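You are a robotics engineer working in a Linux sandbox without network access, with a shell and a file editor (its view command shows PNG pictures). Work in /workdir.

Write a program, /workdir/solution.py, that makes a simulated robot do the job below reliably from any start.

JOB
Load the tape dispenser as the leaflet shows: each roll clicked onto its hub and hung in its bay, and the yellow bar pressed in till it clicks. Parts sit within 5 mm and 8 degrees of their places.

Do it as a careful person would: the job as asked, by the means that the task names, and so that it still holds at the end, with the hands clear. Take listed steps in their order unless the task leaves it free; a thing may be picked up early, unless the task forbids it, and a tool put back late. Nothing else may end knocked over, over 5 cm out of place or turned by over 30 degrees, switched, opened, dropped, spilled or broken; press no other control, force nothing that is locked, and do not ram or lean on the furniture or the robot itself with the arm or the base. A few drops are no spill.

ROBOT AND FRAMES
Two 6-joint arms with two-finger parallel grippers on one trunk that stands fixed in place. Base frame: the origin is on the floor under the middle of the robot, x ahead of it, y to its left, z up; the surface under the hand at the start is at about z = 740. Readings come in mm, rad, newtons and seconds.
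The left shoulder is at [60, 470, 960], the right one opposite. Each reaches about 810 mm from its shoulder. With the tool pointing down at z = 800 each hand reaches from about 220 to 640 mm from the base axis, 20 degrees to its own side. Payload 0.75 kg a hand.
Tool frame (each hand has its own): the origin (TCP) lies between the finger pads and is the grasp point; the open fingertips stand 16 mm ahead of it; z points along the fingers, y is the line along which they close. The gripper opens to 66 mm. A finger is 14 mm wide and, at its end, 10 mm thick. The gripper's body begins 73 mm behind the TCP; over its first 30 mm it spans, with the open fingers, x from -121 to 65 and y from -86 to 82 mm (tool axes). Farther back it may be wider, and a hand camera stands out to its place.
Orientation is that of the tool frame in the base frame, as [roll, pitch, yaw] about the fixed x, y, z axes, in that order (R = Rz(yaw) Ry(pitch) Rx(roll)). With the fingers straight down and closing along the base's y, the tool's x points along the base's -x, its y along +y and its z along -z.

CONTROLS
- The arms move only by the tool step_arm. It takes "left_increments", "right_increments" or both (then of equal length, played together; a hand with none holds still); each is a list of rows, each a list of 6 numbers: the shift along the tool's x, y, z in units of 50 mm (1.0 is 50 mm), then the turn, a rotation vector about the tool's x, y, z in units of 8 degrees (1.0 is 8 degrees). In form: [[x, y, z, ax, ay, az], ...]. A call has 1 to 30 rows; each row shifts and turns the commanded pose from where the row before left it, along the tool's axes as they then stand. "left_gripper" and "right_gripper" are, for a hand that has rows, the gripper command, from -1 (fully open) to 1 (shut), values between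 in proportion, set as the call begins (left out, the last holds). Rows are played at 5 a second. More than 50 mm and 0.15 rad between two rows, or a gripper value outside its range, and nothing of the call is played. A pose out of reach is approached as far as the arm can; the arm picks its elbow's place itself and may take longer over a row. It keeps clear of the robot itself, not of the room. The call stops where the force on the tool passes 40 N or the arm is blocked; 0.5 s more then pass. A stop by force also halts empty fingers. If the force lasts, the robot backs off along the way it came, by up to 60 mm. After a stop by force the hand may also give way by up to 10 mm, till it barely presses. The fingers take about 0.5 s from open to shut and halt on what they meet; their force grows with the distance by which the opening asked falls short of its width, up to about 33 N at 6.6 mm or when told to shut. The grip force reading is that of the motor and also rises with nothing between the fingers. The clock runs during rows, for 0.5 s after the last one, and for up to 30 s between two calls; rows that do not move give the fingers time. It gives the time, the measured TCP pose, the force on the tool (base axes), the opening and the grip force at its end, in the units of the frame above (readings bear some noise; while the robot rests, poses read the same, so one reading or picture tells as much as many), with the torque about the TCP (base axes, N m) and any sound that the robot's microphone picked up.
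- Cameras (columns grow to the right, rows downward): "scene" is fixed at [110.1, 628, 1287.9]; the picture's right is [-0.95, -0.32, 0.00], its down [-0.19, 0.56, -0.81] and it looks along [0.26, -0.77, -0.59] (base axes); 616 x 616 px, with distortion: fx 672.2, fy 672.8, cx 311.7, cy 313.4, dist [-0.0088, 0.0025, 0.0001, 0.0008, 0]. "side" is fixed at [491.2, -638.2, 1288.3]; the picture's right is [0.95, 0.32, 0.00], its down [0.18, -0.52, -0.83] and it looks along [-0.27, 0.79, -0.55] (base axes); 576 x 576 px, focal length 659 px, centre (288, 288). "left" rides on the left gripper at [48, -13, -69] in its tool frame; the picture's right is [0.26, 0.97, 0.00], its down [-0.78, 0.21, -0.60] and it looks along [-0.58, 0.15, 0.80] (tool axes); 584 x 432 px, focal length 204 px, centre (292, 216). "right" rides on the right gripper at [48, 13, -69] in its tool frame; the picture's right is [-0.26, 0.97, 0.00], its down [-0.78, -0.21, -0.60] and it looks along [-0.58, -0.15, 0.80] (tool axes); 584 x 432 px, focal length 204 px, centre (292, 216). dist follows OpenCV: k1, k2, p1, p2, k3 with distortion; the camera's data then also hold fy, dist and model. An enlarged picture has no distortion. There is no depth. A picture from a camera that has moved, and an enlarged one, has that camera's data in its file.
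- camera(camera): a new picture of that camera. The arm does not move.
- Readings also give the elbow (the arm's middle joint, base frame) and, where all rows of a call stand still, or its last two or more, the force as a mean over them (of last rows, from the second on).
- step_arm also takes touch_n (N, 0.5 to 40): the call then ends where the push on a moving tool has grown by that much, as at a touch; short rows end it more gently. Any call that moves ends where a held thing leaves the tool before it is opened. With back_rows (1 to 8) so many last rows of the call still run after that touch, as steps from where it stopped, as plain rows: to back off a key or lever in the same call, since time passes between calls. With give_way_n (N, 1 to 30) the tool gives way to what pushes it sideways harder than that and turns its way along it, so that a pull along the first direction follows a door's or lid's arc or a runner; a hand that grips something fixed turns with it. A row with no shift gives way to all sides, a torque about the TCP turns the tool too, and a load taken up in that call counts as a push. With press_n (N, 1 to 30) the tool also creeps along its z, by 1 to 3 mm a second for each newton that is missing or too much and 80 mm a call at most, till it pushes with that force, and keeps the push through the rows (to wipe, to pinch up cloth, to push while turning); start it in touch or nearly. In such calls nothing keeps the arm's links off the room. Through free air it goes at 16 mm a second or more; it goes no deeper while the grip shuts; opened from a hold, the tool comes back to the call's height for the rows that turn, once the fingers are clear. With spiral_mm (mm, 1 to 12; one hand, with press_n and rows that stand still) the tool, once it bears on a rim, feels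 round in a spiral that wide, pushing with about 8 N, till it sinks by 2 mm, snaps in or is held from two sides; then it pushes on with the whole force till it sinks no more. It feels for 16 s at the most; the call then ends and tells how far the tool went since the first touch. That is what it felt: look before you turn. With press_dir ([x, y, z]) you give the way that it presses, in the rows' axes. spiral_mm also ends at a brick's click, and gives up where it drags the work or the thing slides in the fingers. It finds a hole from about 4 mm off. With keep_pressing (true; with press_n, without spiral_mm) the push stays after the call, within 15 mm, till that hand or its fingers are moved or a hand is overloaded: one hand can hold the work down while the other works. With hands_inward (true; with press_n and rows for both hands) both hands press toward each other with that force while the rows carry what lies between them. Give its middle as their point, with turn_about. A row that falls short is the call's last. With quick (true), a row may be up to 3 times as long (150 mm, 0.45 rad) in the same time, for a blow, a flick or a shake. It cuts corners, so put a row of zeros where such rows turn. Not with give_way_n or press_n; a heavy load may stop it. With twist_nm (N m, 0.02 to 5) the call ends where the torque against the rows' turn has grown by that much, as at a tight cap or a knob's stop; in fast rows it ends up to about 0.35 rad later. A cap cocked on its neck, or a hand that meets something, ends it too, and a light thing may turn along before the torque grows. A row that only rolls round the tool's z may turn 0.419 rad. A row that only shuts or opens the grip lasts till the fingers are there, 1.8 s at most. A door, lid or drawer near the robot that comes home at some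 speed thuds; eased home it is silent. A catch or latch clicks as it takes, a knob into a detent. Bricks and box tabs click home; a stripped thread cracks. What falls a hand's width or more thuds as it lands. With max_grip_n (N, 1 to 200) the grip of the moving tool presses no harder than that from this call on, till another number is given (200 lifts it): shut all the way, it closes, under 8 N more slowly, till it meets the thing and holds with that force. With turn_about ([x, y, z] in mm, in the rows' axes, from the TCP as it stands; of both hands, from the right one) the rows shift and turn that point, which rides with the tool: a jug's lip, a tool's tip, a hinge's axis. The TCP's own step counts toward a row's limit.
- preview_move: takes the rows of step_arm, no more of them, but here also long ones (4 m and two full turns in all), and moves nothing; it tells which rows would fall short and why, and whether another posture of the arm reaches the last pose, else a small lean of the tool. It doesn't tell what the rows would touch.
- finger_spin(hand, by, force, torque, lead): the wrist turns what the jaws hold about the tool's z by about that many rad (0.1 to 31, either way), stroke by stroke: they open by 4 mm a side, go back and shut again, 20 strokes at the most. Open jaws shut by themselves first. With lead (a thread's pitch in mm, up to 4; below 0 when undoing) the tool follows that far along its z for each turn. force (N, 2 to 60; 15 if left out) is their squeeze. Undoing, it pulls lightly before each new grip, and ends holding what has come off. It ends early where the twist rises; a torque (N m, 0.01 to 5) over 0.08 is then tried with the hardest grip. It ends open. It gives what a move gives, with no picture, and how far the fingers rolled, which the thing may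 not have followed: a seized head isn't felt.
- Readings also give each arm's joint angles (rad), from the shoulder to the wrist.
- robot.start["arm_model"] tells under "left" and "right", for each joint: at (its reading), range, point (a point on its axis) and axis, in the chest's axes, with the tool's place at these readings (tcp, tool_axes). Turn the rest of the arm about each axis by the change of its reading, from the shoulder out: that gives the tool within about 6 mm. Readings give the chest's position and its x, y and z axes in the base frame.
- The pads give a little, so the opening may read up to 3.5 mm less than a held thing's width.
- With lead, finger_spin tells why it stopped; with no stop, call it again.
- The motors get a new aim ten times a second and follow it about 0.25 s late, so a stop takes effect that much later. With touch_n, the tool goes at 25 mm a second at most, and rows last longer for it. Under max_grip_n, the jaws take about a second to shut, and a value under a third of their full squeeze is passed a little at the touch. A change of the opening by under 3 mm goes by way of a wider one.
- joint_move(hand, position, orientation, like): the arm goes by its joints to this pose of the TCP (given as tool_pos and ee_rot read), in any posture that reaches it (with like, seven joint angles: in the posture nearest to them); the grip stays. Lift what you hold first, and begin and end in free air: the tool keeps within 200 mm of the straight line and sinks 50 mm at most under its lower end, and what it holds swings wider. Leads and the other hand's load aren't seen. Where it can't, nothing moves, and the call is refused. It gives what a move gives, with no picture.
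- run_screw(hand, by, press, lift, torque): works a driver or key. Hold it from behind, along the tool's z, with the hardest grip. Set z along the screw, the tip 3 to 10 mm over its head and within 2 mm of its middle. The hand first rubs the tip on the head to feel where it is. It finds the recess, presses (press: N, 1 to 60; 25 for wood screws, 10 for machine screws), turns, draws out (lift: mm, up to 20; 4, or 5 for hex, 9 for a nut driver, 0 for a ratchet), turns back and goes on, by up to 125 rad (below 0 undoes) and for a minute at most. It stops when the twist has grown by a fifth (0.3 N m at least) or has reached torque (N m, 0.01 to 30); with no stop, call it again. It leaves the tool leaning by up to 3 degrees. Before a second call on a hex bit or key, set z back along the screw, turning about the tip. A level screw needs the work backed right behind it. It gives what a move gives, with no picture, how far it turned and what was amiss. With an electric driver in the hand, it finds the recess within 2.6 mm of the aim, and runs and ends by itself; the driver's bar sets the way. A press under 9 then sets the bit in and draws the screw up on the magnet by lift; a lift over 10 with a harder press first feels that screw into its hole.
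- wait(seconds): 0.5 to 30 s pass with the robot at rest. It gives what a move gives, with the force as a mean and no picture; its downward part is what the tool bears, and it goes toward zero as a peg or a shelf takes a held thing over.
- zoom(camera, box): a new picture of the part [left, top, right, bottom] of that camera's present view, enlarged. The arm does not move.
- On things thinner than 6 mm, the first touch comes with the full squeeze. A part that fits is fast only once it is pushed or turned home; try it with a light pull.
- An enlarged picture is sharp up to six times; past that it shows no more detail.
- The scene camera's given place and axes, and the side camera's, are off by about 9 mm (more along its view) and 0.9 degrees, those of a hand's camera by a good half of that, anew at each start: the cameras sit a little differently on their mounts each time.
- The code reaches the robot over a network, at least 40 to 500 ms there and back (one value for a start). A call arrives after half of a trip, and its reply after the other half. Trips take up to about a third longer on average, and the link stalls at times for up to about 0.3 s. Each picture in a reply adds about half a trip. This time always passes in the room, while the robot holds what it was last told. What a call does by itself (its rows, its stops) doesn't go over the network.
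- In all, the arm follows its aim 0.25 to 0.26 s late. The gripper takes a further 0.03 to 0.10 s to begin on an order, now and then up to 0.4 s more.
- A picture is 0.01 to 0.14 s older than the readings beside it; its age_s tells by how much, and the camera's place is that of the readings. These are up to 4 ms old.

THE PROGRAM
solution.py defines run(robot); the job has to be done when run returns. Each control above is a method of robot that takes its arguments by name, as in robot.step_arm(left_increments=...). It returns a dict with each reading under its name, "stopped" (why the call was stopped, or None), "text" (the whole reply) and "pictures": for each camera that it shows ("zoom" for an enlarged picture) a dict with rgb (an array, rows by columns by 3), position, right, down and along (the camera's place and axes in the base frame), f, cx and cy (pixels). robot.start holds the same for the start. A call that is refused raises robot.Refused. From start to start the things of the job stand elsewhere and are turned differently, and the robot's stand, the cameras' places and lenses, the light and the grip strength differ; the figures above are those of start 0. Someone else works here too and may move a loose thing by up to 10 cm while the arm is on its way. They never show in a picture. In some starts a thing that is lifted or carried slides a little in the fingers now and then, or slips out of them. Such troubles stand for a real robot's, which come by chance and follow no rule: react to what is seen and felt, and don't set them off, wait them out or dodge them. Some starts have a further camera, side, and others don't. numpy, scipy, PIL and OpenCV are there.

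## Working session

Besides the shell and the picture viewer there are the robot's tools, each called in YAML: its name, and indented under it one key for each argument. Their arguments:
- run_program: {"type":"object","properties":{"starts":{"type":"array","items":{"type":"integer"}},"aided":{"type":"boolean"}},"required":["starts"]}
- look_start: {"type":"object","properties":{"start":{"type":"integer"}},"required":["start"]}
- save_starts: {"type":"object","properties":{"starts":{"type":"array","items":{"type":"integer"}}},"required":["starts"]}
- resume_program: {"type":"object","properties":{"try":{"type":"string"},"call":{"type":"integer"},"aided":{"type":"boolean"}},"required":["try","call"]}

Start 0 reads:
time: 0.0
left_tool_pos: [349.6, 47.7, 1011.0]
left_ee_rot: [3.121, -0.014, 3.14]
left_force: [0.0, 0.3, -0.3]
left_moment: [-0.03, 0.0, -0.02]
left_opening: 65.8
left_gripper_force: 0.0
left_joint angles: [0.97, 0.606, 0.0, 0.836, 0.0, 1.724, 0.967]
left_elbow: [185.9, 288.5, 1175.3]
right_tool_pos: [338.8, -244.9, 1053.3]
right_ee_rot: [-3.129, -0.016, -3.138]
right_force: [0.4, -0.7, 0.4]
right_moment: [0.03, 0.02, -0.01]
right_opening: 65.9
right_gripper_force: 0.0
right_joint angles: [0.679, 0.009, 0.0, 1.583, 0.0, 1.571, 0.675]
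right_elbow: [109.9, -428.5, 1256.3]
chest position: [-0.1, 0.0, 960.1]
chest axes: [[1.0, 0.0004, 0.0], [-0.0004, 1.0, 0.0], [0.0, 0.0, 1.0]]
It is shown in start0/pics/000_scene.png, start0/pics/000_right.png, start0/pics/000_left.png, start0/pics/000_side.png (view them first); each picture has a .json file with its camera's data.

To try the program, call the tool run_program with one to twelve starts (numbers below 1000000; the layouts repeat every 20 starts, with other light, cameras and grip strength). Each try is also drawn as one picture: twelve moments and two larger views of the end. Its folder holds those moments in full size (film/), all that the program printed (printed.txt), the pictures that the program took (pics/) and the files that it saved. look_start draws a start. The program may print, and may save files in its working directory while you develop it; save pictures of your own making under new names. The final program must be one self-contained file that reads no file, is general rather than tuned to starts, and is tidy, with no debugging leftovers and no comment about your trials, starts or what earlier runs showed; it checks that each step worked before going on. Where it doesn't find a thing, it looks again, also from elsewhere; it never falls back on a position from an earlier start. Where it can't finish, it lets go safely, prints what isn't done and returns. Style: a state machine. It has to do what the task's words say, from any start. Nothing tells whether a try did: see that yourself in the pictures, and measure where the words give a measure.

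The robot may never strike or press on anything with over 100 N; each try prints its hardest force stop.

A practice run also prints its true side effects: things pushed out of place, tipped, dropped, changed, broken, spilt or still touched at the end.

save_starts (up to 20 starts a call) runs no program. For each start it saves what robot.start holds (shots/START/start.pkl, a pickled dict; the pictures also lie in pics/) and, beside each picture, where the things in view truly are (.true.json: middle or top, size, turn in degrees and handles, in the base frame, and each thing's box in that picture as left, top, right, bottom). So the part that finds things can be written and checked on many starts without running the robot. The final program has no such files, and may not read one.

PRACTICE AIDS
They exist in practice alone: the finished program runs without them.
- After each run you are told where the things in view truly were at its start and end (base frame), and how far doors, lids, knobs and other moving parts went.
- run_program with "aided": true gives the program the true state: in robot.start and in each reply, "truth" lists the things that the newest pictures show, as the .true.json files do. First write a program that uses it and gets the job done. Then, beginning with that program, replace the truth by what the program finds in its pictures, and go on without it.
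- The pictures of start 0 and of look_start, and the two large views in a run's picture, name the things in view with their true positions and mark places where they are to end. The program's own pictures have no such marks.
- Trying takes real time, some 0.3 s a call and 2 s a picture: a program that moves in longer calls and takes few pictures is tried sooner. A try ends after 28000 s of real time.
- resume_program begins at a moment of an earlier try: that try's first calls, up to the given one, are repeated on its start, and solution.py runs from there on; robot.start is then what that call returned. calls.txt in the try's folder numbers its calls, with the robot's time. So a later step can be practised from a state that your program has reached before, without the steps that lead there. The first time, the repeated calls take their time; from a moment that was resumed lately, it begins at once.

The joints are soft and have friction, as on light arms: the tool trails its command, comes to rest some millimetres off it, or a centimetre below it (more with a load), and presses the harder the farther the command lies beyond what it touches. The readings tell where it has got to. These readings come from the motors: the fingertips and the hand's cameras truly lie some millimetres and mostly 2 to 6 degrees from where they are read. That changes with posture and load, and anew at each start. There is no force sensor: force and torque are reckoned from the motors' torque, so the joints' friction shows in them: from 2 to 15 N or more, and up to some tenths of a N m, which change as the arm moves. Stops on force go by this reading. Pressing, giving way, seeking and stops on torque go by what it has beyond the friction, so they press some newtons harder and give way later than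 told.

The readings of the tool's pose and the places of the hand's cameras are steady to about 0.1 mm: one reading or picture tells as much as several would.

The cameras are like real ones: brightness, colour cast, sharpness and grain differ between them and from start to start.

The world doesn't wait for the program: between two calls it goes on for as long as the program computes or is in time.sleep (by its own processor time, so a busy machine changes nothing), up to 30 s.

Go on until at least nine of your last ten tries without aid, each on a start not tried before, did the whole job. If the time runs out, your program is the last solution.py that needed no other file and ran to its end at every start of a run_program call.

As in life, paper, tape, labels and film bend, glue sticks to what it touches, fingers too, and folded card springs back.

```bash
cd /workdir; ls -laR . | head -50; cat start0/pics/*.json
```

```text
.:
total 16
drwxr-xr-x  4 agent agent 4096 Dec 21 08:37 .
drwxr-xr-x 22 root  root  4096 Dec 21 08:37 ..
drwxr-xr-x  2 agent agent 4096 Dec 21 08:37 pics
drwxr-xr-x  3 agent agent 4096 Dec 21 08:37 start0

./pics:
total 8
drwxr-xr-x 2 agent agent 4096 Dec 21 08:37 .
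drwxr-xr-x 4 agent agent 4096 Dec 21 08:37 ..

./start0:
total 12
drwxr-xr-x 3 agent agent 4096 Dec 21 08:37 .
drwxr-xr-x 4 agent agent 4096 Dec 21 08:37 ..
drwxr-xr-x 2 agent agent 4096 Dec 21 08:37 pics

./start0/pics:
total 1648
drwxr-xr-x 2 agent agent   4096 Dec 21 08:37 .
drwxr-xr-x 3 agent agent   4096 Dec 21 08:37 ..
-rw-r--r-- 1 agent agent    194 Jan  1  1970 000_left.json
-rw-r--r-- 1 agent agent 371585 Jan  1  1970 000_left.png
-rw-r--r-- 1 agent agent    197 Jan  1  1970 000_right.json
-rw-r--r-- 1 agent agent 329663 Jan  1  1970 000_right.png
-rw-r--r-- 1 agent agent    273 Jan  1  1970 000_scene.json
-rw-r--r-- 1 agent agent 511103 Jan  1  1970 000_scene.png
-rw-r--r-- 1 agent agent    196 Jan  1  1970 000_side.json
-rw-r--r-- 1 agent agent 442392 Jan  1  1970 000_side.png
{"position": [302.2, 34.5, 1080.5], "right": [-0.2533, 0.9671, 0.0237], "down": [0.7843, 0.191, 0.5903], "along": [0.5664, 0.1681, -0.8068], "f": 203.6, "cx": 292.0, "cy": 216.0, "age_s": 0.042}{"position": [291.8, -231.5, 1123.4], "right": [0.2532, 0.9673, -0.016], "down": [0.785, -0.1958, 0.5877], "along": [0.5653, -0.1614, -0.8089], "f": 203.6, "cx": 292.0, "cy": 216.0, "age_s": 0.026}{"position": [110.1, 628.0, 1287.9], "right": [-0.9472, -0.3205, 0.0], "down": [-0.1878, 0.555, -0.8103], "along": [0.2597, -0.7676, -0.586], "f": 672.2, "cx": 311.7, "cy": 313.4, "fy": 672.8, "dist": [-0.0088, 0.0025, 0.0001, 0.0008, 0], "model": "radial", "age_s": 0.086}{"position": [491.2, -638.2, 1288.3], "right": [0.9468, 0.3218, 0.0], "down": [0.1772, -0.5212, -0.8349], "along": [-0.2687, 0.7904, -0.5505], "f": 659.3, "cx": 288.0, "cy": 288.0, "age_s": 0.087}
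```

View /workdir/start0/pics/000_scene.png

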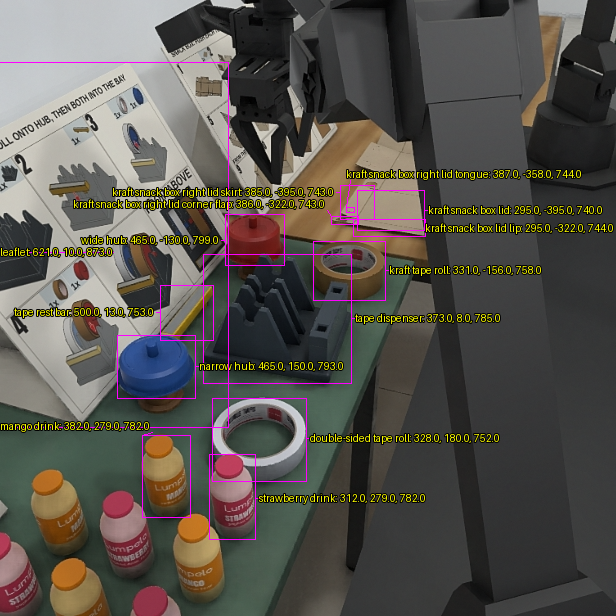

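View /workdir/start0/pics/000_right.png

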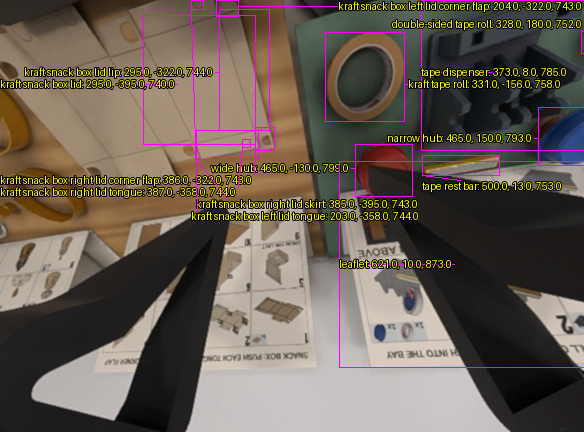

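View /workdir/start0/pics/000_left.png

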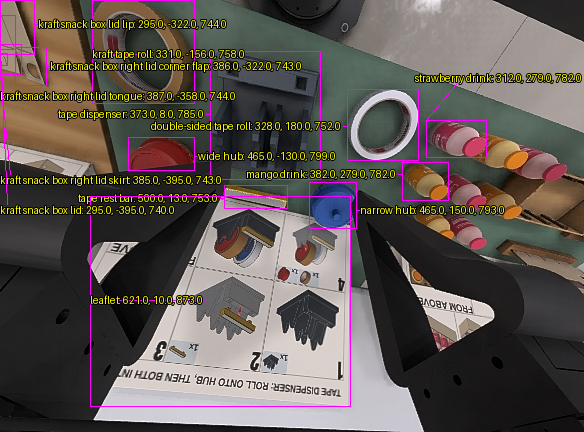

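View /workdir/start0/pics/000_side.png

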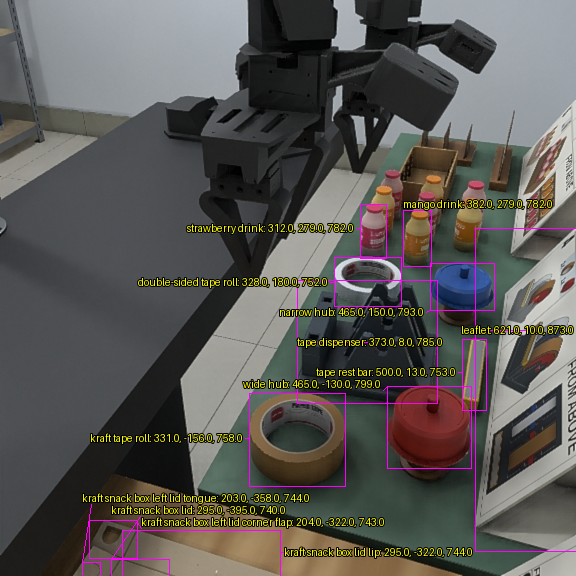

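save_starts:
  starts: [0,1,2,3,4,5,6,7,8,9,10,11,12,13,14,15,16,17,18,19]

```text
shots/0: start.pkl, pics/000_scene.true.json, pics/000_right.true.json, pics/000_left.true.json, pics/000_side.true.json
shots/1: start.pkl, pics/000_scene.true.json, pics/000_right.true.json, pics/000_left.true.json, pics/000_side.true.json
shots/2: start.pkl, pics/000_scene.true.json, pics/000_right.true.json, pics/000_left.true.json, pics/000_side.true.json
shots/3: start.pkl, pics/000_scene.true.json, pics/000_right.true.json, pics/000_left.true.json, pics/000_side.true.json
shots/4: start.pkl, pics/000_scene.true.json, pics/000_right.true.json, pics/000_left.true.json, pics/000_side.true.json
shots/5: start.pkl, pics/000_scene.true.json, pics/000_right.true.json, pics/000_left.true.json, pics/000_side.true.json
shots/6: start.pkl, pics/000_scene.true.json, pics/000_right.true.json, pics/000_left.true.json, pics/000_side.true.json
shots/7: start.pkl, pics/000_scene.true.json, pics/000_right.true.json, pics/000_left.true.json, pics/000_side.true.json
shots/8: start.pkl, pics/000_scene.true.json, pics/000_right.true.json, pics/000_left.true.json, pics/000_side.true.json
shots/9: start.pkl, pics/000_scene.true.json, pics/000_right.true.json, pics/000_left.true.json, pics/000_side.true.json
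shots/10: start.pkl, pics/000_scene.true.json, pics/000_right.true.json, pics/000_left.true.json, pics/000_side.true.json
shots/11: start.pkl, pics/000_scene.true.json, pics/000_right.true.json, pics/000_left.true.json, pics/000_side.true.json
shots/12: start.pkl, pics/000_scene.true.json, pics/000_right.true.json, pics/000_left.true.json, pics/000_side.true.json
shots/13: start.pkl, pics/000_scene.true.json, pics/000_right.true.json, pics/000_left.true.json, pics/000_side.true.json
shots/14: start.pkl, pics/000_scene.true.json, pics/000_right.true.json, pics/000_left.true.json, pics/000_side.true.json
shots/15: start.pkl, pics/000_scene.true.json, pics/000_right.true.json, pics/000_left.true.json, pics/000_side.true.json
shots/16: start.pkl, pics/000_scene.true.json, pics/000_right.true.json, pics/000_left.true.json, pics/000_side.true.json
shots/17: start.pkl, pics/000_scene.true.json, pics/000_right.true.json, pics/000_left.true.json, pics/000_side.true.json
shots/18: start.pkl, pics/000_scene.true.json, pics/000_right.true.json, pics/000_left.true.json, pics/000_side.true.json
shots/19: start.pkl, pics/000_scene.true.json, pics/000_right.true.json, pics/000_left.true.json, pics/000_side.true.json
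```

```bash
cd /workdir; ls shots shots/0 shots/0/pics; cat shots/0/pics/*scene.true.json; nproc; free -g; python3 -c "import cv2, scipy, numpy; print(cv2.__version__, scipy.__version__, numpy.__version__)"; pip list 2>/dev/null
```

```text
shots:
0
1
10
11
12
13
14
15
16
17
18
19
2
3
4
5
6
7
8
9

shots/0:
pics
start.pkl

shots/0/pics:
000_left.json
000_left.png
000_left.true.json
000_right.json
000_right.png
000_right.true.json
000_scene.json
000_scene.png
000_scene.true.json
000_side.json
000_side.png
000_side.true.json
{"time_s": 0.0, "things": [{"name": "tape dispenser", "centre": [373.0, 8.0, 785.0], "size": [132.0, 160.0, 90.0], "yaw": -85.0, "tilt": 0, "foot_top_z": [740.0, 830.0], "box": [203, 254, 351, 383]}, {"name": "narrow hub", "centre": [465.0, 150.0, 793.0], "size": [85.0, 85.0, 56.0], "yaw": -90.0, "tilt": 0, "foot_top_z": [765.0, 821.0], "box": [117, 335, 195, 398]}, {"name": "wide hub", "centre": [465.0, -130.0, 799.0], "size": [85.0, 85.0, 68.0], "yaw": -90.0, "tilt": 0, "foot_top_z": [765.0, 833.0], "box": [225, 214, 284, 265]}, {"name": "double-sided tape roll", "centre": [328.0, 180.0, 752.0], "size": [98.0, 98.0, 24.0], "yaw": -80.0, "tilt": 0, "foot_top_z": [740.0, 764.0], "box": [212, 398, 306, 481]}, {"name": "kraft tape roll", "centre": [331.0, -156.0, 758.0], "size": [102.0, 102.0, 36.0], "yaw": -79.0, "tilt": 0, "foot_top_z": [740.0, 776.0], "box": [313, 241, 385, 300]}, {"name": "tape rest bar", "centre": [500.0, 13.0, 753.0], "size": [116.0, 18.0, 26.0], "yaw": -89.0, "tilt": 0, "foot_top_z": [740.0, 766.0], "box": [160, 285, 213, 340]}, {"name": "kraft snack box right lid corner flap", "centre": [386.0, -322.0, 743.0], "handles": [[397.0, -321.0, 744.0]], "moves": "turns", "axis": [0.0, -0.98, -0.21], "pivot": [369.0, -321.0, 744.0], "now":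 -0.0, "shut_open": [90.0, 0.0], "box": [331, 216, 358, 224]}, {"name": "kraft snack box lid lip", "centre": [295.0, -322.0, 744.0], "moves": "turns", "axis": [1.0, 0.0, 0.0], "pivot": [295.0, -336.0, 740.0], "now": 12.0, "shut_open": [90.0, 0.0], "box": [353, 219, 425, 236]}, {"name": "leaflet", "centre": [621.0, 10.0, 873.0], "size": [420.0, 193.0, 265.0], "yaw": -90.0, "tilt": 0, "foot_top_z": [740.0, 1005.0], "box": [-2, 62, 228, 427]}, {"name": "kraft snack box right lid tongue", "centre": [387.0, -358.0, 744.0], "moves": "turns", "axis": [0.0, 1.0, 0.0], "pivot": [393.0, -358.0, 745.0], "now": -0.0, "shut_open": [36.0, 0.0], "box": [346, 207, 354, 212]}, {"name": "strawberry drink", "centre": [312.0, 279.0, 782.0], "size": [38.0, 38.0, 84.0], "yaw": -20.0, "tilt": 0, "foot_top_z": [740.0, 824.0], "box": [209, 454, 255, 539]}, {"name": "mango drink", "centre": [382.0, 279.0, 782.0], "size": [38.0, 38.0, 84.0], "yaw": -20.0, "tilt": 0, "foot_top_z": [740.0, 824.0], "box": [142, 435, 190, 517]}, {"name": "kraft snack box right lid skirt", "centre": [385.0, -395.0, 743.0], "moves": "turns", "axis": [0.0, -1.0, 0.0], "pivot": [371.0, -394.0, 740.0], "now": 12.0, "shut_open": [90.0, 0.0], "box": [340, 185, 374, 219]}, {"name": "kraft snack box left lid corner flap", "centre": [204.0, -322.0, 743.0], "handles": [[193.0, -326.0, 743.0]], "moves": "turns", "axis": [0.0, 0.98, 0.21], "pivot": [221.0, -322.0, 744.0], "now": -0.0, "shut_open": [90.0, 0.0]}, {"name": "kraft snack box lid", "centre": [295.0, -395.0, 740.0], "moves": "turns", "axis": [1.0, 0.0, 0.0], "pivot": [295.0, -454.0, 740.0], "now": -0.0, "shut_open": [90.0, 0.0], "box": [357, 190, 424, 230]}, {"name": "kraft snack box left lid tongue", "centre": [203.0, -358.0, 744.0], "moves": "turns", "axis": [0.0, -1.0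, 0.0], "pivot": [197.0, -358.0, 745.0], "now": -0.0, "shut_open": [36.0, 0.0]}]}2
               total        used        free      shared  buff/cache   available
Mem:               3           0           3           0           0           3
Swap:              0           0           0
4.12.0 1.16.1 2.3.5
```

```bash
cd /workdir; cat > /tmp/a.py <<'E'
import json,pickle,glob,numpy as np
names=["tape dispenser","narrow hub","wide hub","double-sided tape roll","kraft tape roll","tape rest bar","leaflet"]
for s in range(20):
    d=pickle.load(open(f'shots/{s}/start.pkl','rb'))
    T={}
    for f in glob.glob(f'shots/{s}/pics/*.true.json'):
        for t in json.load(open(f))['things']:
            T[t['name']]=t
    print('---',s,list(d['pictures'].keys()),d['left_tool_pos'],d['right_tool_pos'],d['chest position'])
    for n in T:
        t=T[n]
        if n in names: print('   ',n,t['centre'],t.get('size'),t.get('yaw'),t.get('tilt'),t.get('foot_top_z'))
    print('    other:',[(n,T[n]['centre']) for n in T if n not in names and 'snack' not in n])
d=pickle.load(open(f'shots/0/start.pkl','rb'))
for k,v in d.items():
    if k!='pictures': print(k,v)
E
python3 /tmp/a.py
```

```text
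--- 0 ['scene', 'right', 'left', 'side'] [349.6, 47.7, 1011.0] [338.8, -244.9, 1053.3] [-0.1, 0.0, 960.1]
    tape dispenser [373.0, 8.0, 785.0] [132.0, 160.0, 90.0] -85.0 0 [740.0, 830.0]
    narrow hub [465.0, 150.0, 793.0] [85.0, 85.0, 56.0] -90.0 0 [765.0, 821.0]
    wide hub [465.0, -130.0, 799.0] [85.0, 85.0, 68.0] -90.0 0 [765.0, 833.0]
    double-sided tape roll [328.0, 180.0, 752.0] [98.0, 98.0, 24.0] -80.0 0 [740.0, 764.0]
    kraft tape roll [331.0, -156.0, 758.0] [102.0, 102.0, 36.0] -79.0 0 [740.0, 776.0]
    tape rest bar [500.0, 13.0, 753.0] [116.0, 18.0, 26.0] -89.0 0 [740.0, 766.0]
    leaflet [621.0, 10.0, 873.0] [420.0, 193.0, 265.0] -90.0 0 [740.0, 1005.0]
    other: [('strawberry drink', [312.0, 279.0, 782.0]), ('mango drink', [382.0, 279.0, 782.0])]
--- 1 ['scene', 'right', 'left', 'side'] [412.3, 297.2, 1017.3] [347.9, -46.1, 964.1] [-0.1, -0.0, 960.0]
    tape dispenser [484.0, 166.0, 785.0] [132.0, 160.0, 90.0] -95.0 0 [740.0, 830.0]
    narrow hub [565.0, 300.0, 793.0] [85.0, 85.0, 56.0] -90.0 0 [765.0, 821.0]
    wide hub [565.0, 20.0, 799.0] [85.0, 85.0, 68.0] -90.0 0 [765.0, 833.0]
    double-sided tape roll [430.0, 311.0, 752.0] [98.0, 98.0, 24.0] -92.0 0 [740.0, 764.0]
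    kraft tape roll [437.0, 15.0, 758.0] [102.0, 102.0, 36.0] -86.0 0 [740.0, 776.0]
    tape rest bar [602.0, 160.0, 753.0] [116.0, 18.0, 26.0] -90.0 0 [740.0, 766.0]
    other: [('strawberry drink', [412.0, 429.0, 782.0]), ('mango drink', [412.0, 497.0, 782.0])]
--- 2 ['scene', 'right', 'left', 'side'] [325.9, 137.6, 1005.0] [326.4, -134.2, 989.6] [-0.1, 0.0, 960.0]
    tape dispenser [377.0, 64.0, 785.0] [132.0, 160.0, 90.0] -87.0 0 [740.0, 830.0]
    narrow hub [465.0, 200.0, 793.0] [85.0, 85.0, 56.0] -90.0 0 [765.0, 821.0]
    wide hub [465.0, -80.0, 799.0] [85.0, 85.0, 68.0] -90.0 0 [765.0, 833.0]
    double-sided tape roll [351.0, 226.0, 752.0] [98.0, 98.0, 24.0] -81.0 0 [740.0, 764.0]
    kraft tape roll [336.0, -87.0, 758.0] [102.0, 102.0, 36.0] -173.0 0 [740.0, 776.0]
    tape rest bar [500.0, 71.0, 753.0] [116.0, 18.0, 26.0] -86.0 0 [740.0, 766.0]
    other: [('strawberry drink', [312.0, 329.0, 782.0]), ('mango drink', [382.0, 329.0, 782.0])]
--- 3 ['scene', 'right', 'left', 'side'] [275.7, 88.1, 1070.3] [262.5, -122.3, 1076.1] [-0.1, -0.0, 960.0]
    tape dispenser [323.0, 69.0, 785.0] [132.0, 160.0, 90.0] -178.0 0 [740.0, 830.0]
    narrow hub [465.0, 200.0, 793.0] [85.0, 85.0, 56.0] -90.0 0 [765.0, 821.0]
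    wide hub [465.0, -80.0, 799.0] [85.0, 85.0, 68.0] -90.0 0 [765.0, 833.0]
    double-sided tape roll [334.0, 225.0, 752.0] [98.0, 98.0, 24.0] -90.0 0 [740.0, 764.0]
    kraft tape roll [351.0, -87.0, 758.0] [102.0, 102.0, 36.0] -89.0 0 [740.0, 776.0]
    tape rest bar [455.0, 50.0, 753.0] [116.0, 18.0, 26.0] -75.0 0 [740.0, 766.0]
    other: [('strawberry drink', [312.0, 329.0, 782.0]), ('mango drink', [382.0, 329.0, 782.0])]
--- 4 ['scene', 'right', 'left', 'side'] [353.2, 223.1, 1054.8] [336.8, -104.3, 1038.7] [-0.1, -0.0, 960.0]
    tape dispenser [419.0, 107.0, 785.0] [132.0, 160.0, 90.0] -82.0 0 [740.0, 830.0]
    narrow hub [515.0, 250.0, 793.0] [85.0, 85.0, 56.0] -90.0 0 [765.0, 821.0]
    wide hub [515.0, -30.0, 799.0] [85.0, 85.0, 68.0] -90.0 0 [765.0, 833.0]
    double-sided tape roll [399.0, 259.0, 752.0] [98.0, 98.0, 24.0] 2.0 0 [740.0, 764.0]
    kraft tape roll [382.0, -63.0, 758.0] [102.0, 102.0, 36.0] -180.0 0 [740.0, 776.0]
    tape rest bar [537.0, 95.0, 753.0] [116.0, 18.0, 26.0] -90.0 0 [740.0, 766.0]
    other: [('strawberry drink', [362.0, 379.0, 782.0]), ('mango drink', [362.0, 447.0, 782.0])]
--- 5 ['scene', 'right', 'left', 'side'] [326.3, 137.4, 1024.4] [271.8, -97.9, 1059.9] [0.1, -0.1, 960.1]
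    tape dispenser [481.0, 51.0, 785.0] [132.0, 160.0, 90.0] -89.0 0 [740.0, 830.0]
    narrow hub [565.0, 200.0, 793.0] [85.0, 85.0, 56.0] -90.0 0 [765.0, 821.0]
    wide hub [565.0, -80.0, 799.0] [85.0, 85.0, 68.0] -90.0 0 [765.0, 833.0]
    double-sided tape roll [436.0, 203.0, 752.0] [98.0, 98.0, 24.0] -81.0 0 [740.0, 764.0]
    kraft tape roll [408.0, -97.0, 758.0] [102.0, 102.0, 36.0] 80.0 0 [740.0, 776.0]
    tape rest bar [592.0, 58.0, 753.0] [116.0, 18.0, 26.0] -94.0 0 [740.0, 766.0]
    other: [('strawberry drink', [412.0, 465.0, 782.0]), ('mango drink', [412.0, 397.0, 782.0])]
--- 6 ['scene', 'right', 'left', 'side'] [347.9, 61.8, 1002.1] [366.1, -337.8, 989.2] [0.2, -0.0, 960.1]
    tape dispenser [485.0, -39.0, 785.0] [132.0, 160.0, 90.0] -91.0 0 [740.0, 830.0]
    narrow hub [565.0, 100.0, 793.0] [85.0, 85.0, 56.0] -90.0 0 [765.0, 821.0]
    wide hub [565.0, -180.0, 799.0] [85.0, 85.0, 68.0] -90.0 0 [765.0, 833.0]
    double-sided tape roll [434.0, 120.0, 752.0] [98.0, 98.0, 24.0] -76.0 0 [740.0, 764.0]
    kraft tape roll [394.0, -211.0, 758.0] [102.0, 102.0, 36.0] 80.0 0 [740.0, 776.0]
    tape rest bar [598.0, -45.0, 753.0] [116.0, 18.0, 26.0] -91.0 0 [740.0, 766.0]
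    other: [('strawberry drink', [412.0, 229.0, 782.0]), ('mango drink', [482.0, 229.0, 782.0])]
--- 7 ['scene', 'right', 'left', 'side'] [302.1, 185.2, 1092.8] [336.2, -106.4, 1027.5] [-0.1, -0.1, 960.0]
    tape dispenser [430.0, 98.0, 785.0] [132.0, 160.0, 90.0] -91.0 0 [740.0, 830.0]
    narrow hub [515.0, 250.0, 793.0] [85.0, 85.0, 56.0] -90.0 0 [765.0, 821.0]
    wide hub [515.0, -30.0, 799.0] [85.0, 85.0, 68.0] -90.0 0 [765.0, 833.0]
    double-sided tape roll [403.0, 269.0, 752.0] [98.0, 98.0, 24.0] -88.0 0 [740.0, 764.0]
    kraft tape roll [390.0, -54.0, 758.0] [102.0, 102.0, 36.0] -83.0 0 [740.0, 776.0]
    tape rest bar [541.0, 107.0, 753.0] [116.0, 18.0, 26.0] -88.0 0 [740.0, 766.0]
    other: [('strawberry drink', [362.0, 379.0, 782.0]), ('mango drink', [432.0, 379.0, 782.0])]
--- 8 ['scene', 'right', 'left', 'side'] [346.7, 66.8, 1000.5] [364.5, -204.0, 1045.2] [0.0, 0.0, 959.9]
    tape dispenser [404.0, 3.0, 785.0] [132.0, 160.0, 90.0] -97.0 0 [740.0, 830.0]
    narrow hub [515.0, 150.0, 793.0] [85.0, 85.0, 56.0] -90.0 0 [765.0, 821.0]
    wide hub [515.0, -130.0, 799.0] [85.0, 85.0, 68.0] -90.0 0 [765.0, 833.0]
    double-sided tape roll [362.0, 158.0, 752.0] [98.0, 98.0, 24.0] -179.0 0 [740.0, 764.0]
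    kraft tape roll [357.0, -166.0, 758.0] [102.0, 102.0, 36.0] 141.0 0 [740.0, 776.0]
    tape rest bar [531.0, 23.0, 753.0] [116.0, 18.0, 26.0] -79.0 0 [740.0, 766.0]
    other: [('strawberry drink', [362.0, 279.0, 782.0]), ('mango drink', [362.0, 347.0, 782.0])]
--- 9 ['scene', 'right', 'left', 'side'] [277.7, 83.2, 1074.3] [306.7, -176.1, 1073.0] [-0.1, 0.2, 960.1]
    tape dispenser [380.0, 11.0, 785.0] [132.0, 160.0, 90.0] -97.0 0 [740.0, 830.0]
    narrow hub [465.0, 150.0, 793.0] [85.0, 85.0, 56.0] -90.0 0 [765.0, 821.0]
    wide hub [465.0, -130.0, 799.0] [85.0, 85.0, 68.0] -90.0 0 [765.0, 833.0]
    double-sided tape roll [341.0, 169.0, 752.0] [98.0, 98.0, 24.0] -8.0 0 [740.0, 764.0]
    kraft tape roll [318.0, -151.0, 758.0] [102.0, 102.0, 36.0] 40.0 0 [740.0, 776.0]
    tape rest bar [497.0, 14.0, 753.0] [116.0, 18.0, 26.0] -91.0 0 [740.0, 766.0]
    other: [('strawberry drink', [312.0, 279.0, 782.0]), ('mango drink', [312.0, 347.0, 782.0])]
--- 10 ['scene', 'right', 'left', 'side'] [364.4, 203.9, 1018.1] [331.7, -122.0, 1043.6] [0.1, -0.0, 960.0]
    tape dispenser [424.0, 110.0, 785.0] [132.0, 160.0, 90.0] -90.0 0 [740.0, 830.0]
    narrow hub [515.0, 250.0, 793.0] [85.0, 85.0, 56.0] -90.0 0 [765.0, 821.0]
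    wide hub [515.0, -30.0, 799.0] [85.0, 85.0, 68.0] -90.0 0 [765.0, 833.0]
    double-sided tape roll [385.0, 273.0, 752.0] [98.0, 98.0, 24.0] -73.0 0 [740.0, 764.0]
    kraft tape roll [382.0, -50.0, 758.0] [102.0, 102.0, 36.0] 49.0 0 [740.0, 776.0]
    tape rest bar [549.0, 101.0, 753.0] [116.0, 18.0, 26.0] -98.0 0 [740.0, 766.0]
    other: [('strawberry drink', [432.0, 447.0, 782.0]), ('mango drink', [362.0, 447.0, 782.0])]
--- 11 ['scene', 'right', 'left', 'side'] [328.5, 130.3, 1024.6] [318.8, -152.8, 1032.3] [-0.2, 0.1, 960.1]
    tape dispenser [371.0, 71.0, 785.0] [132.0, 160.0, 90.0] -89.0 0 [740.0, 830.0]
    narrow hub [465.0, 200.0, 793.0] [85.0, 85.0, 56.0] -90.0 0 [765.0, 821.0]
    wide hub [465.0, -80.0, 799.0] [85.0, 85.0, 68.0] -90.0 0 [765.0, 833.0]
    double-sided tape roll [349.0, 217.0, 752.0] [98.0, 98.0, 24.0] -90.0 0 [740.0, 764.0]
    kraft tape roll [328.0, -110.0, 758.0] [102.0, 102.0, 36.0] 57.0 0 [740.0, 776.0]
    tape rest bar [479.0, 48.0, 753.0] [116.0, 18.0, 26.0] -89.0 0 [740.0, 766.0]
    other: [('strawberry drink', [312.0, 329.0, 782.0]), ('mango drink', [312.0, 397.0, 782.0])]
--- 12 ['scene', 'right', 'left', 'side'] [337.4, 106.0, 1029.1] [373.7, -184.8, 1005.1] [0.0, -0.1, 959.9]
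    tape dispenser [319.0, 73.0, 785.0] [132.0, 160.0, 90.0] -2.0 0 [740.0, 830.0]
    narrow hub [465.0, 200.0, 793.0] [85.0, 85.0, 56.0] -90.0 0 [765.0, 821.0]
    wide hub [465.0, -80.0, 799.0] [85.0, 85.0, 68.0] -90.0 0 [765.0, 833.0]
    double-sided tape roll [358.0, 233.0, 752.0] [98.0, 98.0, 24.0] -91.0 0 [740.0, 764.0]
    kraft tape roll [345.0, -112.0, 758.0] [102.0, 102.0, 36.0] -81.0 0 [740.0, 776.0]
    tape rest bar [419.0, 65.0, 753.0] [116.0, 18.0, 26.0] -83.0 0 [740.0, 766.0]
    leaflet [627.0, 58.0, 873.0] [420.0, 193.0, 265.0] -89.0 0 [740.0, 1005.0]
    other: [('strawberry drink', [312.0, 329.0, 782.0]), ('mango drink', [382.0, 329.0, 782.0])]
--- 13 ['scene', 'right', 'left', 'side'] [319.3, 152.9, 1057.6] [265.2, -115.3, 1072.2] [-0.1, -0.1, 960.0]
    tape dispenser [444.0, 57.0, 785.0] [132.0, 160.0, 90.0] -93.0 0 [740.0, 830.0]
    narrow hub [515.0, 200.0, 793.0] [85.0, 85.0, 56.0] -90.0 0 [765.0, 821.0]
    wide hub [515.0, -80.0, 799.0] [85.0, 85.0, 68.0] -90.0 0 [765.0, 833.0]
    double-sided tape roll [395.0, 217.0, 752.0] [98.0, 98.0, 24.0] 7.0 0 [740.0, 764.0]
    kraft tape roll [373.0, -109.0, 758.0] [102.0, 102.0, 36.0] -160.0 0 [740.0, 776.0]
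    tape rest bar [552.0, 60.0, 753.0] [116.0, 18.0, 26.0] -90.0 0 [740.0, 766.0]
    other: [('strawberry drink', [432.0, 397.0, 782.0]), ('mango drink', [362.0, 397.0, 782.0])]
--- 14 ['scene', 'right', 'left', 'side'] [340.8, 90.8, 998.0] [344.3, -237.7, 1082.0] [0.1, -0.1, 960.0]
    tape dispenser [425.0, 6.0, 785.0] [132.0, 160.0, 90.0] -86.0 0 [740.0, 830.0]
    narrow hub [515.0, 150.0, 793.0] [85.0, 85.0, 56.0] -90.0 0 [765.0, 821.0]
    wide hub [515.0, -130.0, 799.0] [85.0, 85.0, 68.0] -90.0 0 [765.0, 833.0]
    double-sided tape roll [385.0, 162.0, 752.0] [98.0, 98.0, 24.0] -156.0 0 [740.0, 764.0]
    kraft tape roll [390.0, -220.0, 758.0] [102.0, 102.0, 36.0] -90.0 0 [740.0, 776.0]
    tape rest bar [551.0, -5.0, 753.0] [116.0, 18.0, 26.0] -90.0 0 [740.0, 766.0]
    leaflet [678.0, 51.0, 873.0] [420.0, 193.0, 265.0] -89.0 0 [740.0, 1005.0]
    other: [('strawberry drink', [432.0, 347.0, 782.0]), ('mango drink', [502.0, 347.0, 782.0])]
--- 15 ['scene', 'right', 'left', 'side'] [308.9, 173.3, 1058.9] [336.4, -106.4, 1035.9] [0.1, -0.2, 959.9]
    tape dispenser [494.0, 172.0, 785.0] [132.0, 160.0, 90.0] -93.0 0 [740.0, 830.0]
    narrow hub [565.0, 300.0, 793.0] [85.0, 85.0, 56.0] -90.0 0 [765.0, 821.0]
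    wide hub [565.0, 20.0, 799.0] [85.0, 85.0, 68.0] -90.0 0 [765.0, 833.0]
    double-sided tape roll [423.0, 333.0, 752.0] [98.0, 98.0, 24.0] -89.0 0 [740.0, 764.0]
    kraft tape roll [440.0, -15.0, 758.0] [102.0, 102.0, 36.0] -164.0 0 [740.0, 776.0]
    tape rest bar [602.0, 160.0, 753.0] [116.0, 18.0, 26.0] -90.0 0 [740.0, 766.0]
    other: []
--- 16 ['scene', 'right', 'left', 'side'] [329.9, 127.4, 1016.3] [390.8, -143.6, 965.4] [0.0, -0.0, 960.0]
    tape dispenser [354.0, 62.0, 785.0] [132.0, 160.0, 90.0] -89.0 0 [740.0, 830.0]
    narrow hub [465.0, 200.0, 793.0] [85.0, 85.0, 56.0] -90.0 0 [765.0, 821.0]
    wide hub [465.0, -80.0, 799.0] [85.0, 85.0, 68.0] -90.0 0 [765.0, 833.0]
    double-sided tape roll [343.0, 220.0, 752.0] [98.0, 98.0, 24.0] -6.0 0 [740.0, 764.0]
    kraft tape roll [327.0, -95.0, 758.0] [102.0, 102.0, 36.0] -32.0 0 [740.0, 776.0]
    tape rest bar [485.0, 74.0, 753.0] [116.0, 18.0, 26.0] -97.0 0 [740.0, 766.0]
    leaflet [621.0, 60.0, 873.0] [420.0, 193.0, 265.0] -90.0 0 [740.0, 1005.0]
    other: [('strawberry drink', [312.0, 329.0, 782.0]), ('mango drink', [312.0, 397.0, 782.0])]
--- 17 ['scene', 'right', 'left', 'side'] [311.1, 169.3, 1064.0] [342.5, -80.7, 965.2] [-0.1, -0.0, 960.0]
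    tape dispenser [424.0, 110.0, 785.0] [132.0, 160.0, 90.0] -90.0 0 [740.0, 830.0]
    narrow hub [515.0, 250.0, 793.0] [85.0, 85.0, 56.0] -90.0 0 [765.0, 821.0]
    wide hub [515.0, -30.0, 799.0] [85.0, 85.0, 68.0] -90.0 0 [765.0, 833.0]
    double-sided tape roll [382.0, 269.0, 752.0] [98.0, 98.0, 24.0] 37.0 0 [740.0, 764.0]
    kraft tape roll [382.0, -51.0, 758.0] [102.0, 102.0, 36.0] -144.0 0 [740.0, 776.0]
    tape rest bar [544.0, 120.0, 753.0] [116.0, 18.0, 26.0] -83.0 0 [740.0, 766.0]
    other: [('strawberry drink', [362.0, 379.0, 782.0]), ('mango drink', [432.0, 379.0, 782.0])]
--- 18 ['scene', 'right', 'left', 'side'] [316.8, 157.9, 1029.8] [376.9, -179.5, 996.4] [0.0, -0.2, 960.0]
    tape dispenser [404.0, 62.0, 785.0] [132.0, 160.0, 90.0] 86.0 0 [740.0, 830.0]
    narrow hub [515.0, 200.0, 793.0] [85.0, 85.0, 56.0] -90.0 0 [765.0, 821.0]
    wide hub [515.0, -80.0, 799.0] [85.0, 85.0, 68.0] -90.0 0 [765.0, 833.0]
    double-sided tape roll [405.0, 215.0, 752.0] [98.0, 98.0, 24.0] -92.0 0 [740.0, 764.0]
    kraft tape roll [371.0, -94.0, 758.0] [102.0, 102.0, 36.0] 104.0 0 [740.0, 776.0]
    tape rest bar [541.0, 84.0, 753.0] [116.0, 18.0, 26.0] -89.0 0 [740.0, 766.0]
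    other: [('strawberry drink', [362.0, 329.0, 782.0]), ('mango drink', [432.0, 329.0, 782.0])]
--- 19 ['scene', 'right', 'left', 'side'] [346.9, 59.5, 965.1] [330.8, -256.4, 1083.6] [0.1, 0.2, 959.9]
    tape dispenser [372.0, -34.0, 785.0] [132.0, 160.0, 90.0] -84.0 0 [740.0, 830.0]
    narrow hub [465.0, 100.0, 793.0] [85.0, 85.0, 56.0] -90.0 0 [765.0, 821.0]
    wide hub [465.0, -180.0, 799.0] [85.0, 85.0, 68.0] -90.0 0 [765.0, 833.0]
    double-sided tape roll [328.0, 131.0, 752.0] [98.0, 98.0, 24.0] -87.0 0 [740.0, 764.0]
    kraft tape roll [354.0, -195.0, 758.0] [102.0, 102.0, 36.0] -91.0 0 [740.0, 776.0]
    tape rest bar [499.0, -49.0, 753.0] [116.0, 18.0, 26.0] -89.0 0 [740.0, 766.0]
    leaflet [632.0, -59.0, 873.0] [420.0, 193.0, 265.0] -90.0 0 [740.0, 1005.0]
    other: [('mango drink', [382.0, 365.0, 782.0]), ('strawberry drink', [312.0, 365.0, 782.0])]
stopped None
text time: 0.0
left_tool_pos: [349.6, 47.7, 1011.0]
left_ee_rot: [3.121, -0.014, 3.14]
left_force: [0.0, 0.3, -0.3]
left_moment: [-0.03, 0.0, -0.02]
left_opening: 65.8
left_gripper_force: 0.0
left_joint angles: [0.97, 0.606, 0.0, 0.836, 0.0, 1.724, 0.967]
left_elbow: [185.9, 288.5, 1175.3]
right_tool_pos: [338.8, -244.9, 1053.3]
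right_ee_rot: [-3.129, -0.016, -3.138]
right_force: [0.4, -0.7, 0.4]
right_moment: [0.03, 0.02, -0.01]
right_opening: 65.9
right_gripper_force: 0.0
right_joint angles: [0.679, 0.009, 0.0, 1.583, 0.0, 1.571, 0.675]
right_elbow: [109.9, -428.5, 1256.3]
chest position: [-0.1, 0.0, 960.1]
chest axes: [[1.0, 0.0004, 0.0], [-0.0004, 1.0, 0.0], [0.0, 0.0, 1.0]]
time 0.0
left_tool_pos [349.6, 47.7, 1011.0]
left_ee_rot [3.121, -0.014, 3.14]
left_force [0.0, 0.3, -0.3]
left_moment [-0.03, 0.0, -0.02]
left_opening 65.8
left_gripper_force 0.0
left_joint angles [0.97, 0.606, 0.0, 0.836, 0.0, 1.724, 0.967]
left_elbow [185.9, 288.5, 1175.3]
right_tool_pos [338.8, -244.9, 1053.3]
right_ee_rot [-3.129, -0.016, -3.138]
right_force [0.4, -0.7, 0.4]
right_moment [0.03, 0.02, -0.01]
right_opening 65.9
right_gripper_force 0.0
right_joint angles [0.679, 0.009, 0.0, 1.583, 0.0, 1.571, 0.675]
right_elbow [109.9, -428.5, 1256.3]
chest position [-0.1, 0.0, 960.1]
chest axes [[1.0, 0.0004, 0.0], [-0.0004, 1.0, 0.0], [0.0, 0.0, 1.0]]
arm_model {'left': {'at': [0.96953, 0.6065, 0.0, 0.83689, 0.00035, 1.72404, 0.96656], 'range': [[-3.05433, 3.05433], [-1.81514, 1.22173], [0.0, 0.0], [0.03491, 3.10669], [-3.05433, 3.05433], [-1.8326, 2.19911], [-3.05433, 3.05433]], 'point': [[60.0, 470.0, -48.0], [60.0, 470.0, 0.0], [60.0, 470.0, 0.0], [184.4, 288.6, 212.6], [296.6, 125.0, 238.0], [352.7, 43.2, 250.7], [351.1, 45.5, 146.0]], 'axis': [[0.0, 0.0, -1.0], [0.8247, 0.5656, 0.0], [0.0, 0.0, 0.0], [0.8247, 0.5656, 0.0], [-0.561, 0.818, -0.1272], [0.8247, 0.5656, -0.0003], [0.0148, -0.0211, 0.9997]], 'slides': [False, False, False, False, False, False, False], 'tcp': [349.8, 47.5, 51.0], 'tool_axes': [[-0.9999, 0.0022, 0.0141], [0.0025, 0.9998, 0.0211], [-0.014, 0.0211, -0.9997]]}, 'right': {'at': [0.67911, 0.00908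, 0.0, 1.58336, 0.00035, 1.5701, 0.67544], 'range': [[-3.05433, 3.05433], [-1.81514, 1.22173], [0.0, 0.0], [0.03491, 3.10669], [-3.05433, 3.05433], [-1.8326, 2.19911], [-3.05433, 3.05433]], 'point': [[60.0, -470.0, -48.1], [60.0, -470.0, 0.0], [60.0, -470.0, 0.0], [108.4, -430.9, 299.5], [264.0, -305.3, 295.1], [341.8, -242.5, 293.0], [340.1, -243.9, 188.2]], 'axis': [[0.0, 0.0, 1.0], [-0.6281, 0.7781, 0.0], [0.0, 0.0, 0.0], [-0.6281, 0.7781, 0.0], [0.7779, 0.628, -0.0216], [-0.6281, 0.7781, 0.0003], [-0.0164, -0.0129, -0.9998]], 'slides': [False, False, False, False, False, False, False], 'tcp': [338.6, -245.1, 93.3], 'tool_axes': [[-0.9999, -0.0028, 0.0157], [-0.003, 0.9999, -0.0128], [-0.0156, -0.0129, -0.9998]]}}
```

```bash
cd /workdir; cat > /tmp/b.py <<'E'
import cv2,numpy as np
for cam in ['scene','side','left','right']:
    ims=[cv2.imread(f'shots/{s}/pics/000_{cam}.png') for s in range(20)]
    ims=[cv2.resize(i,None,fx=0.62,fy=0.62,interpolation=cv2.INTER_AREA) for i in ims]
    cv2.imwrite(f'/tmp/m_{cam}.png',np.vstack([np.hstack(ims[r*5:r*5+5]) for r in range(4)]))
E
python3 /tmp/b.py
```

```text
(no output)
```

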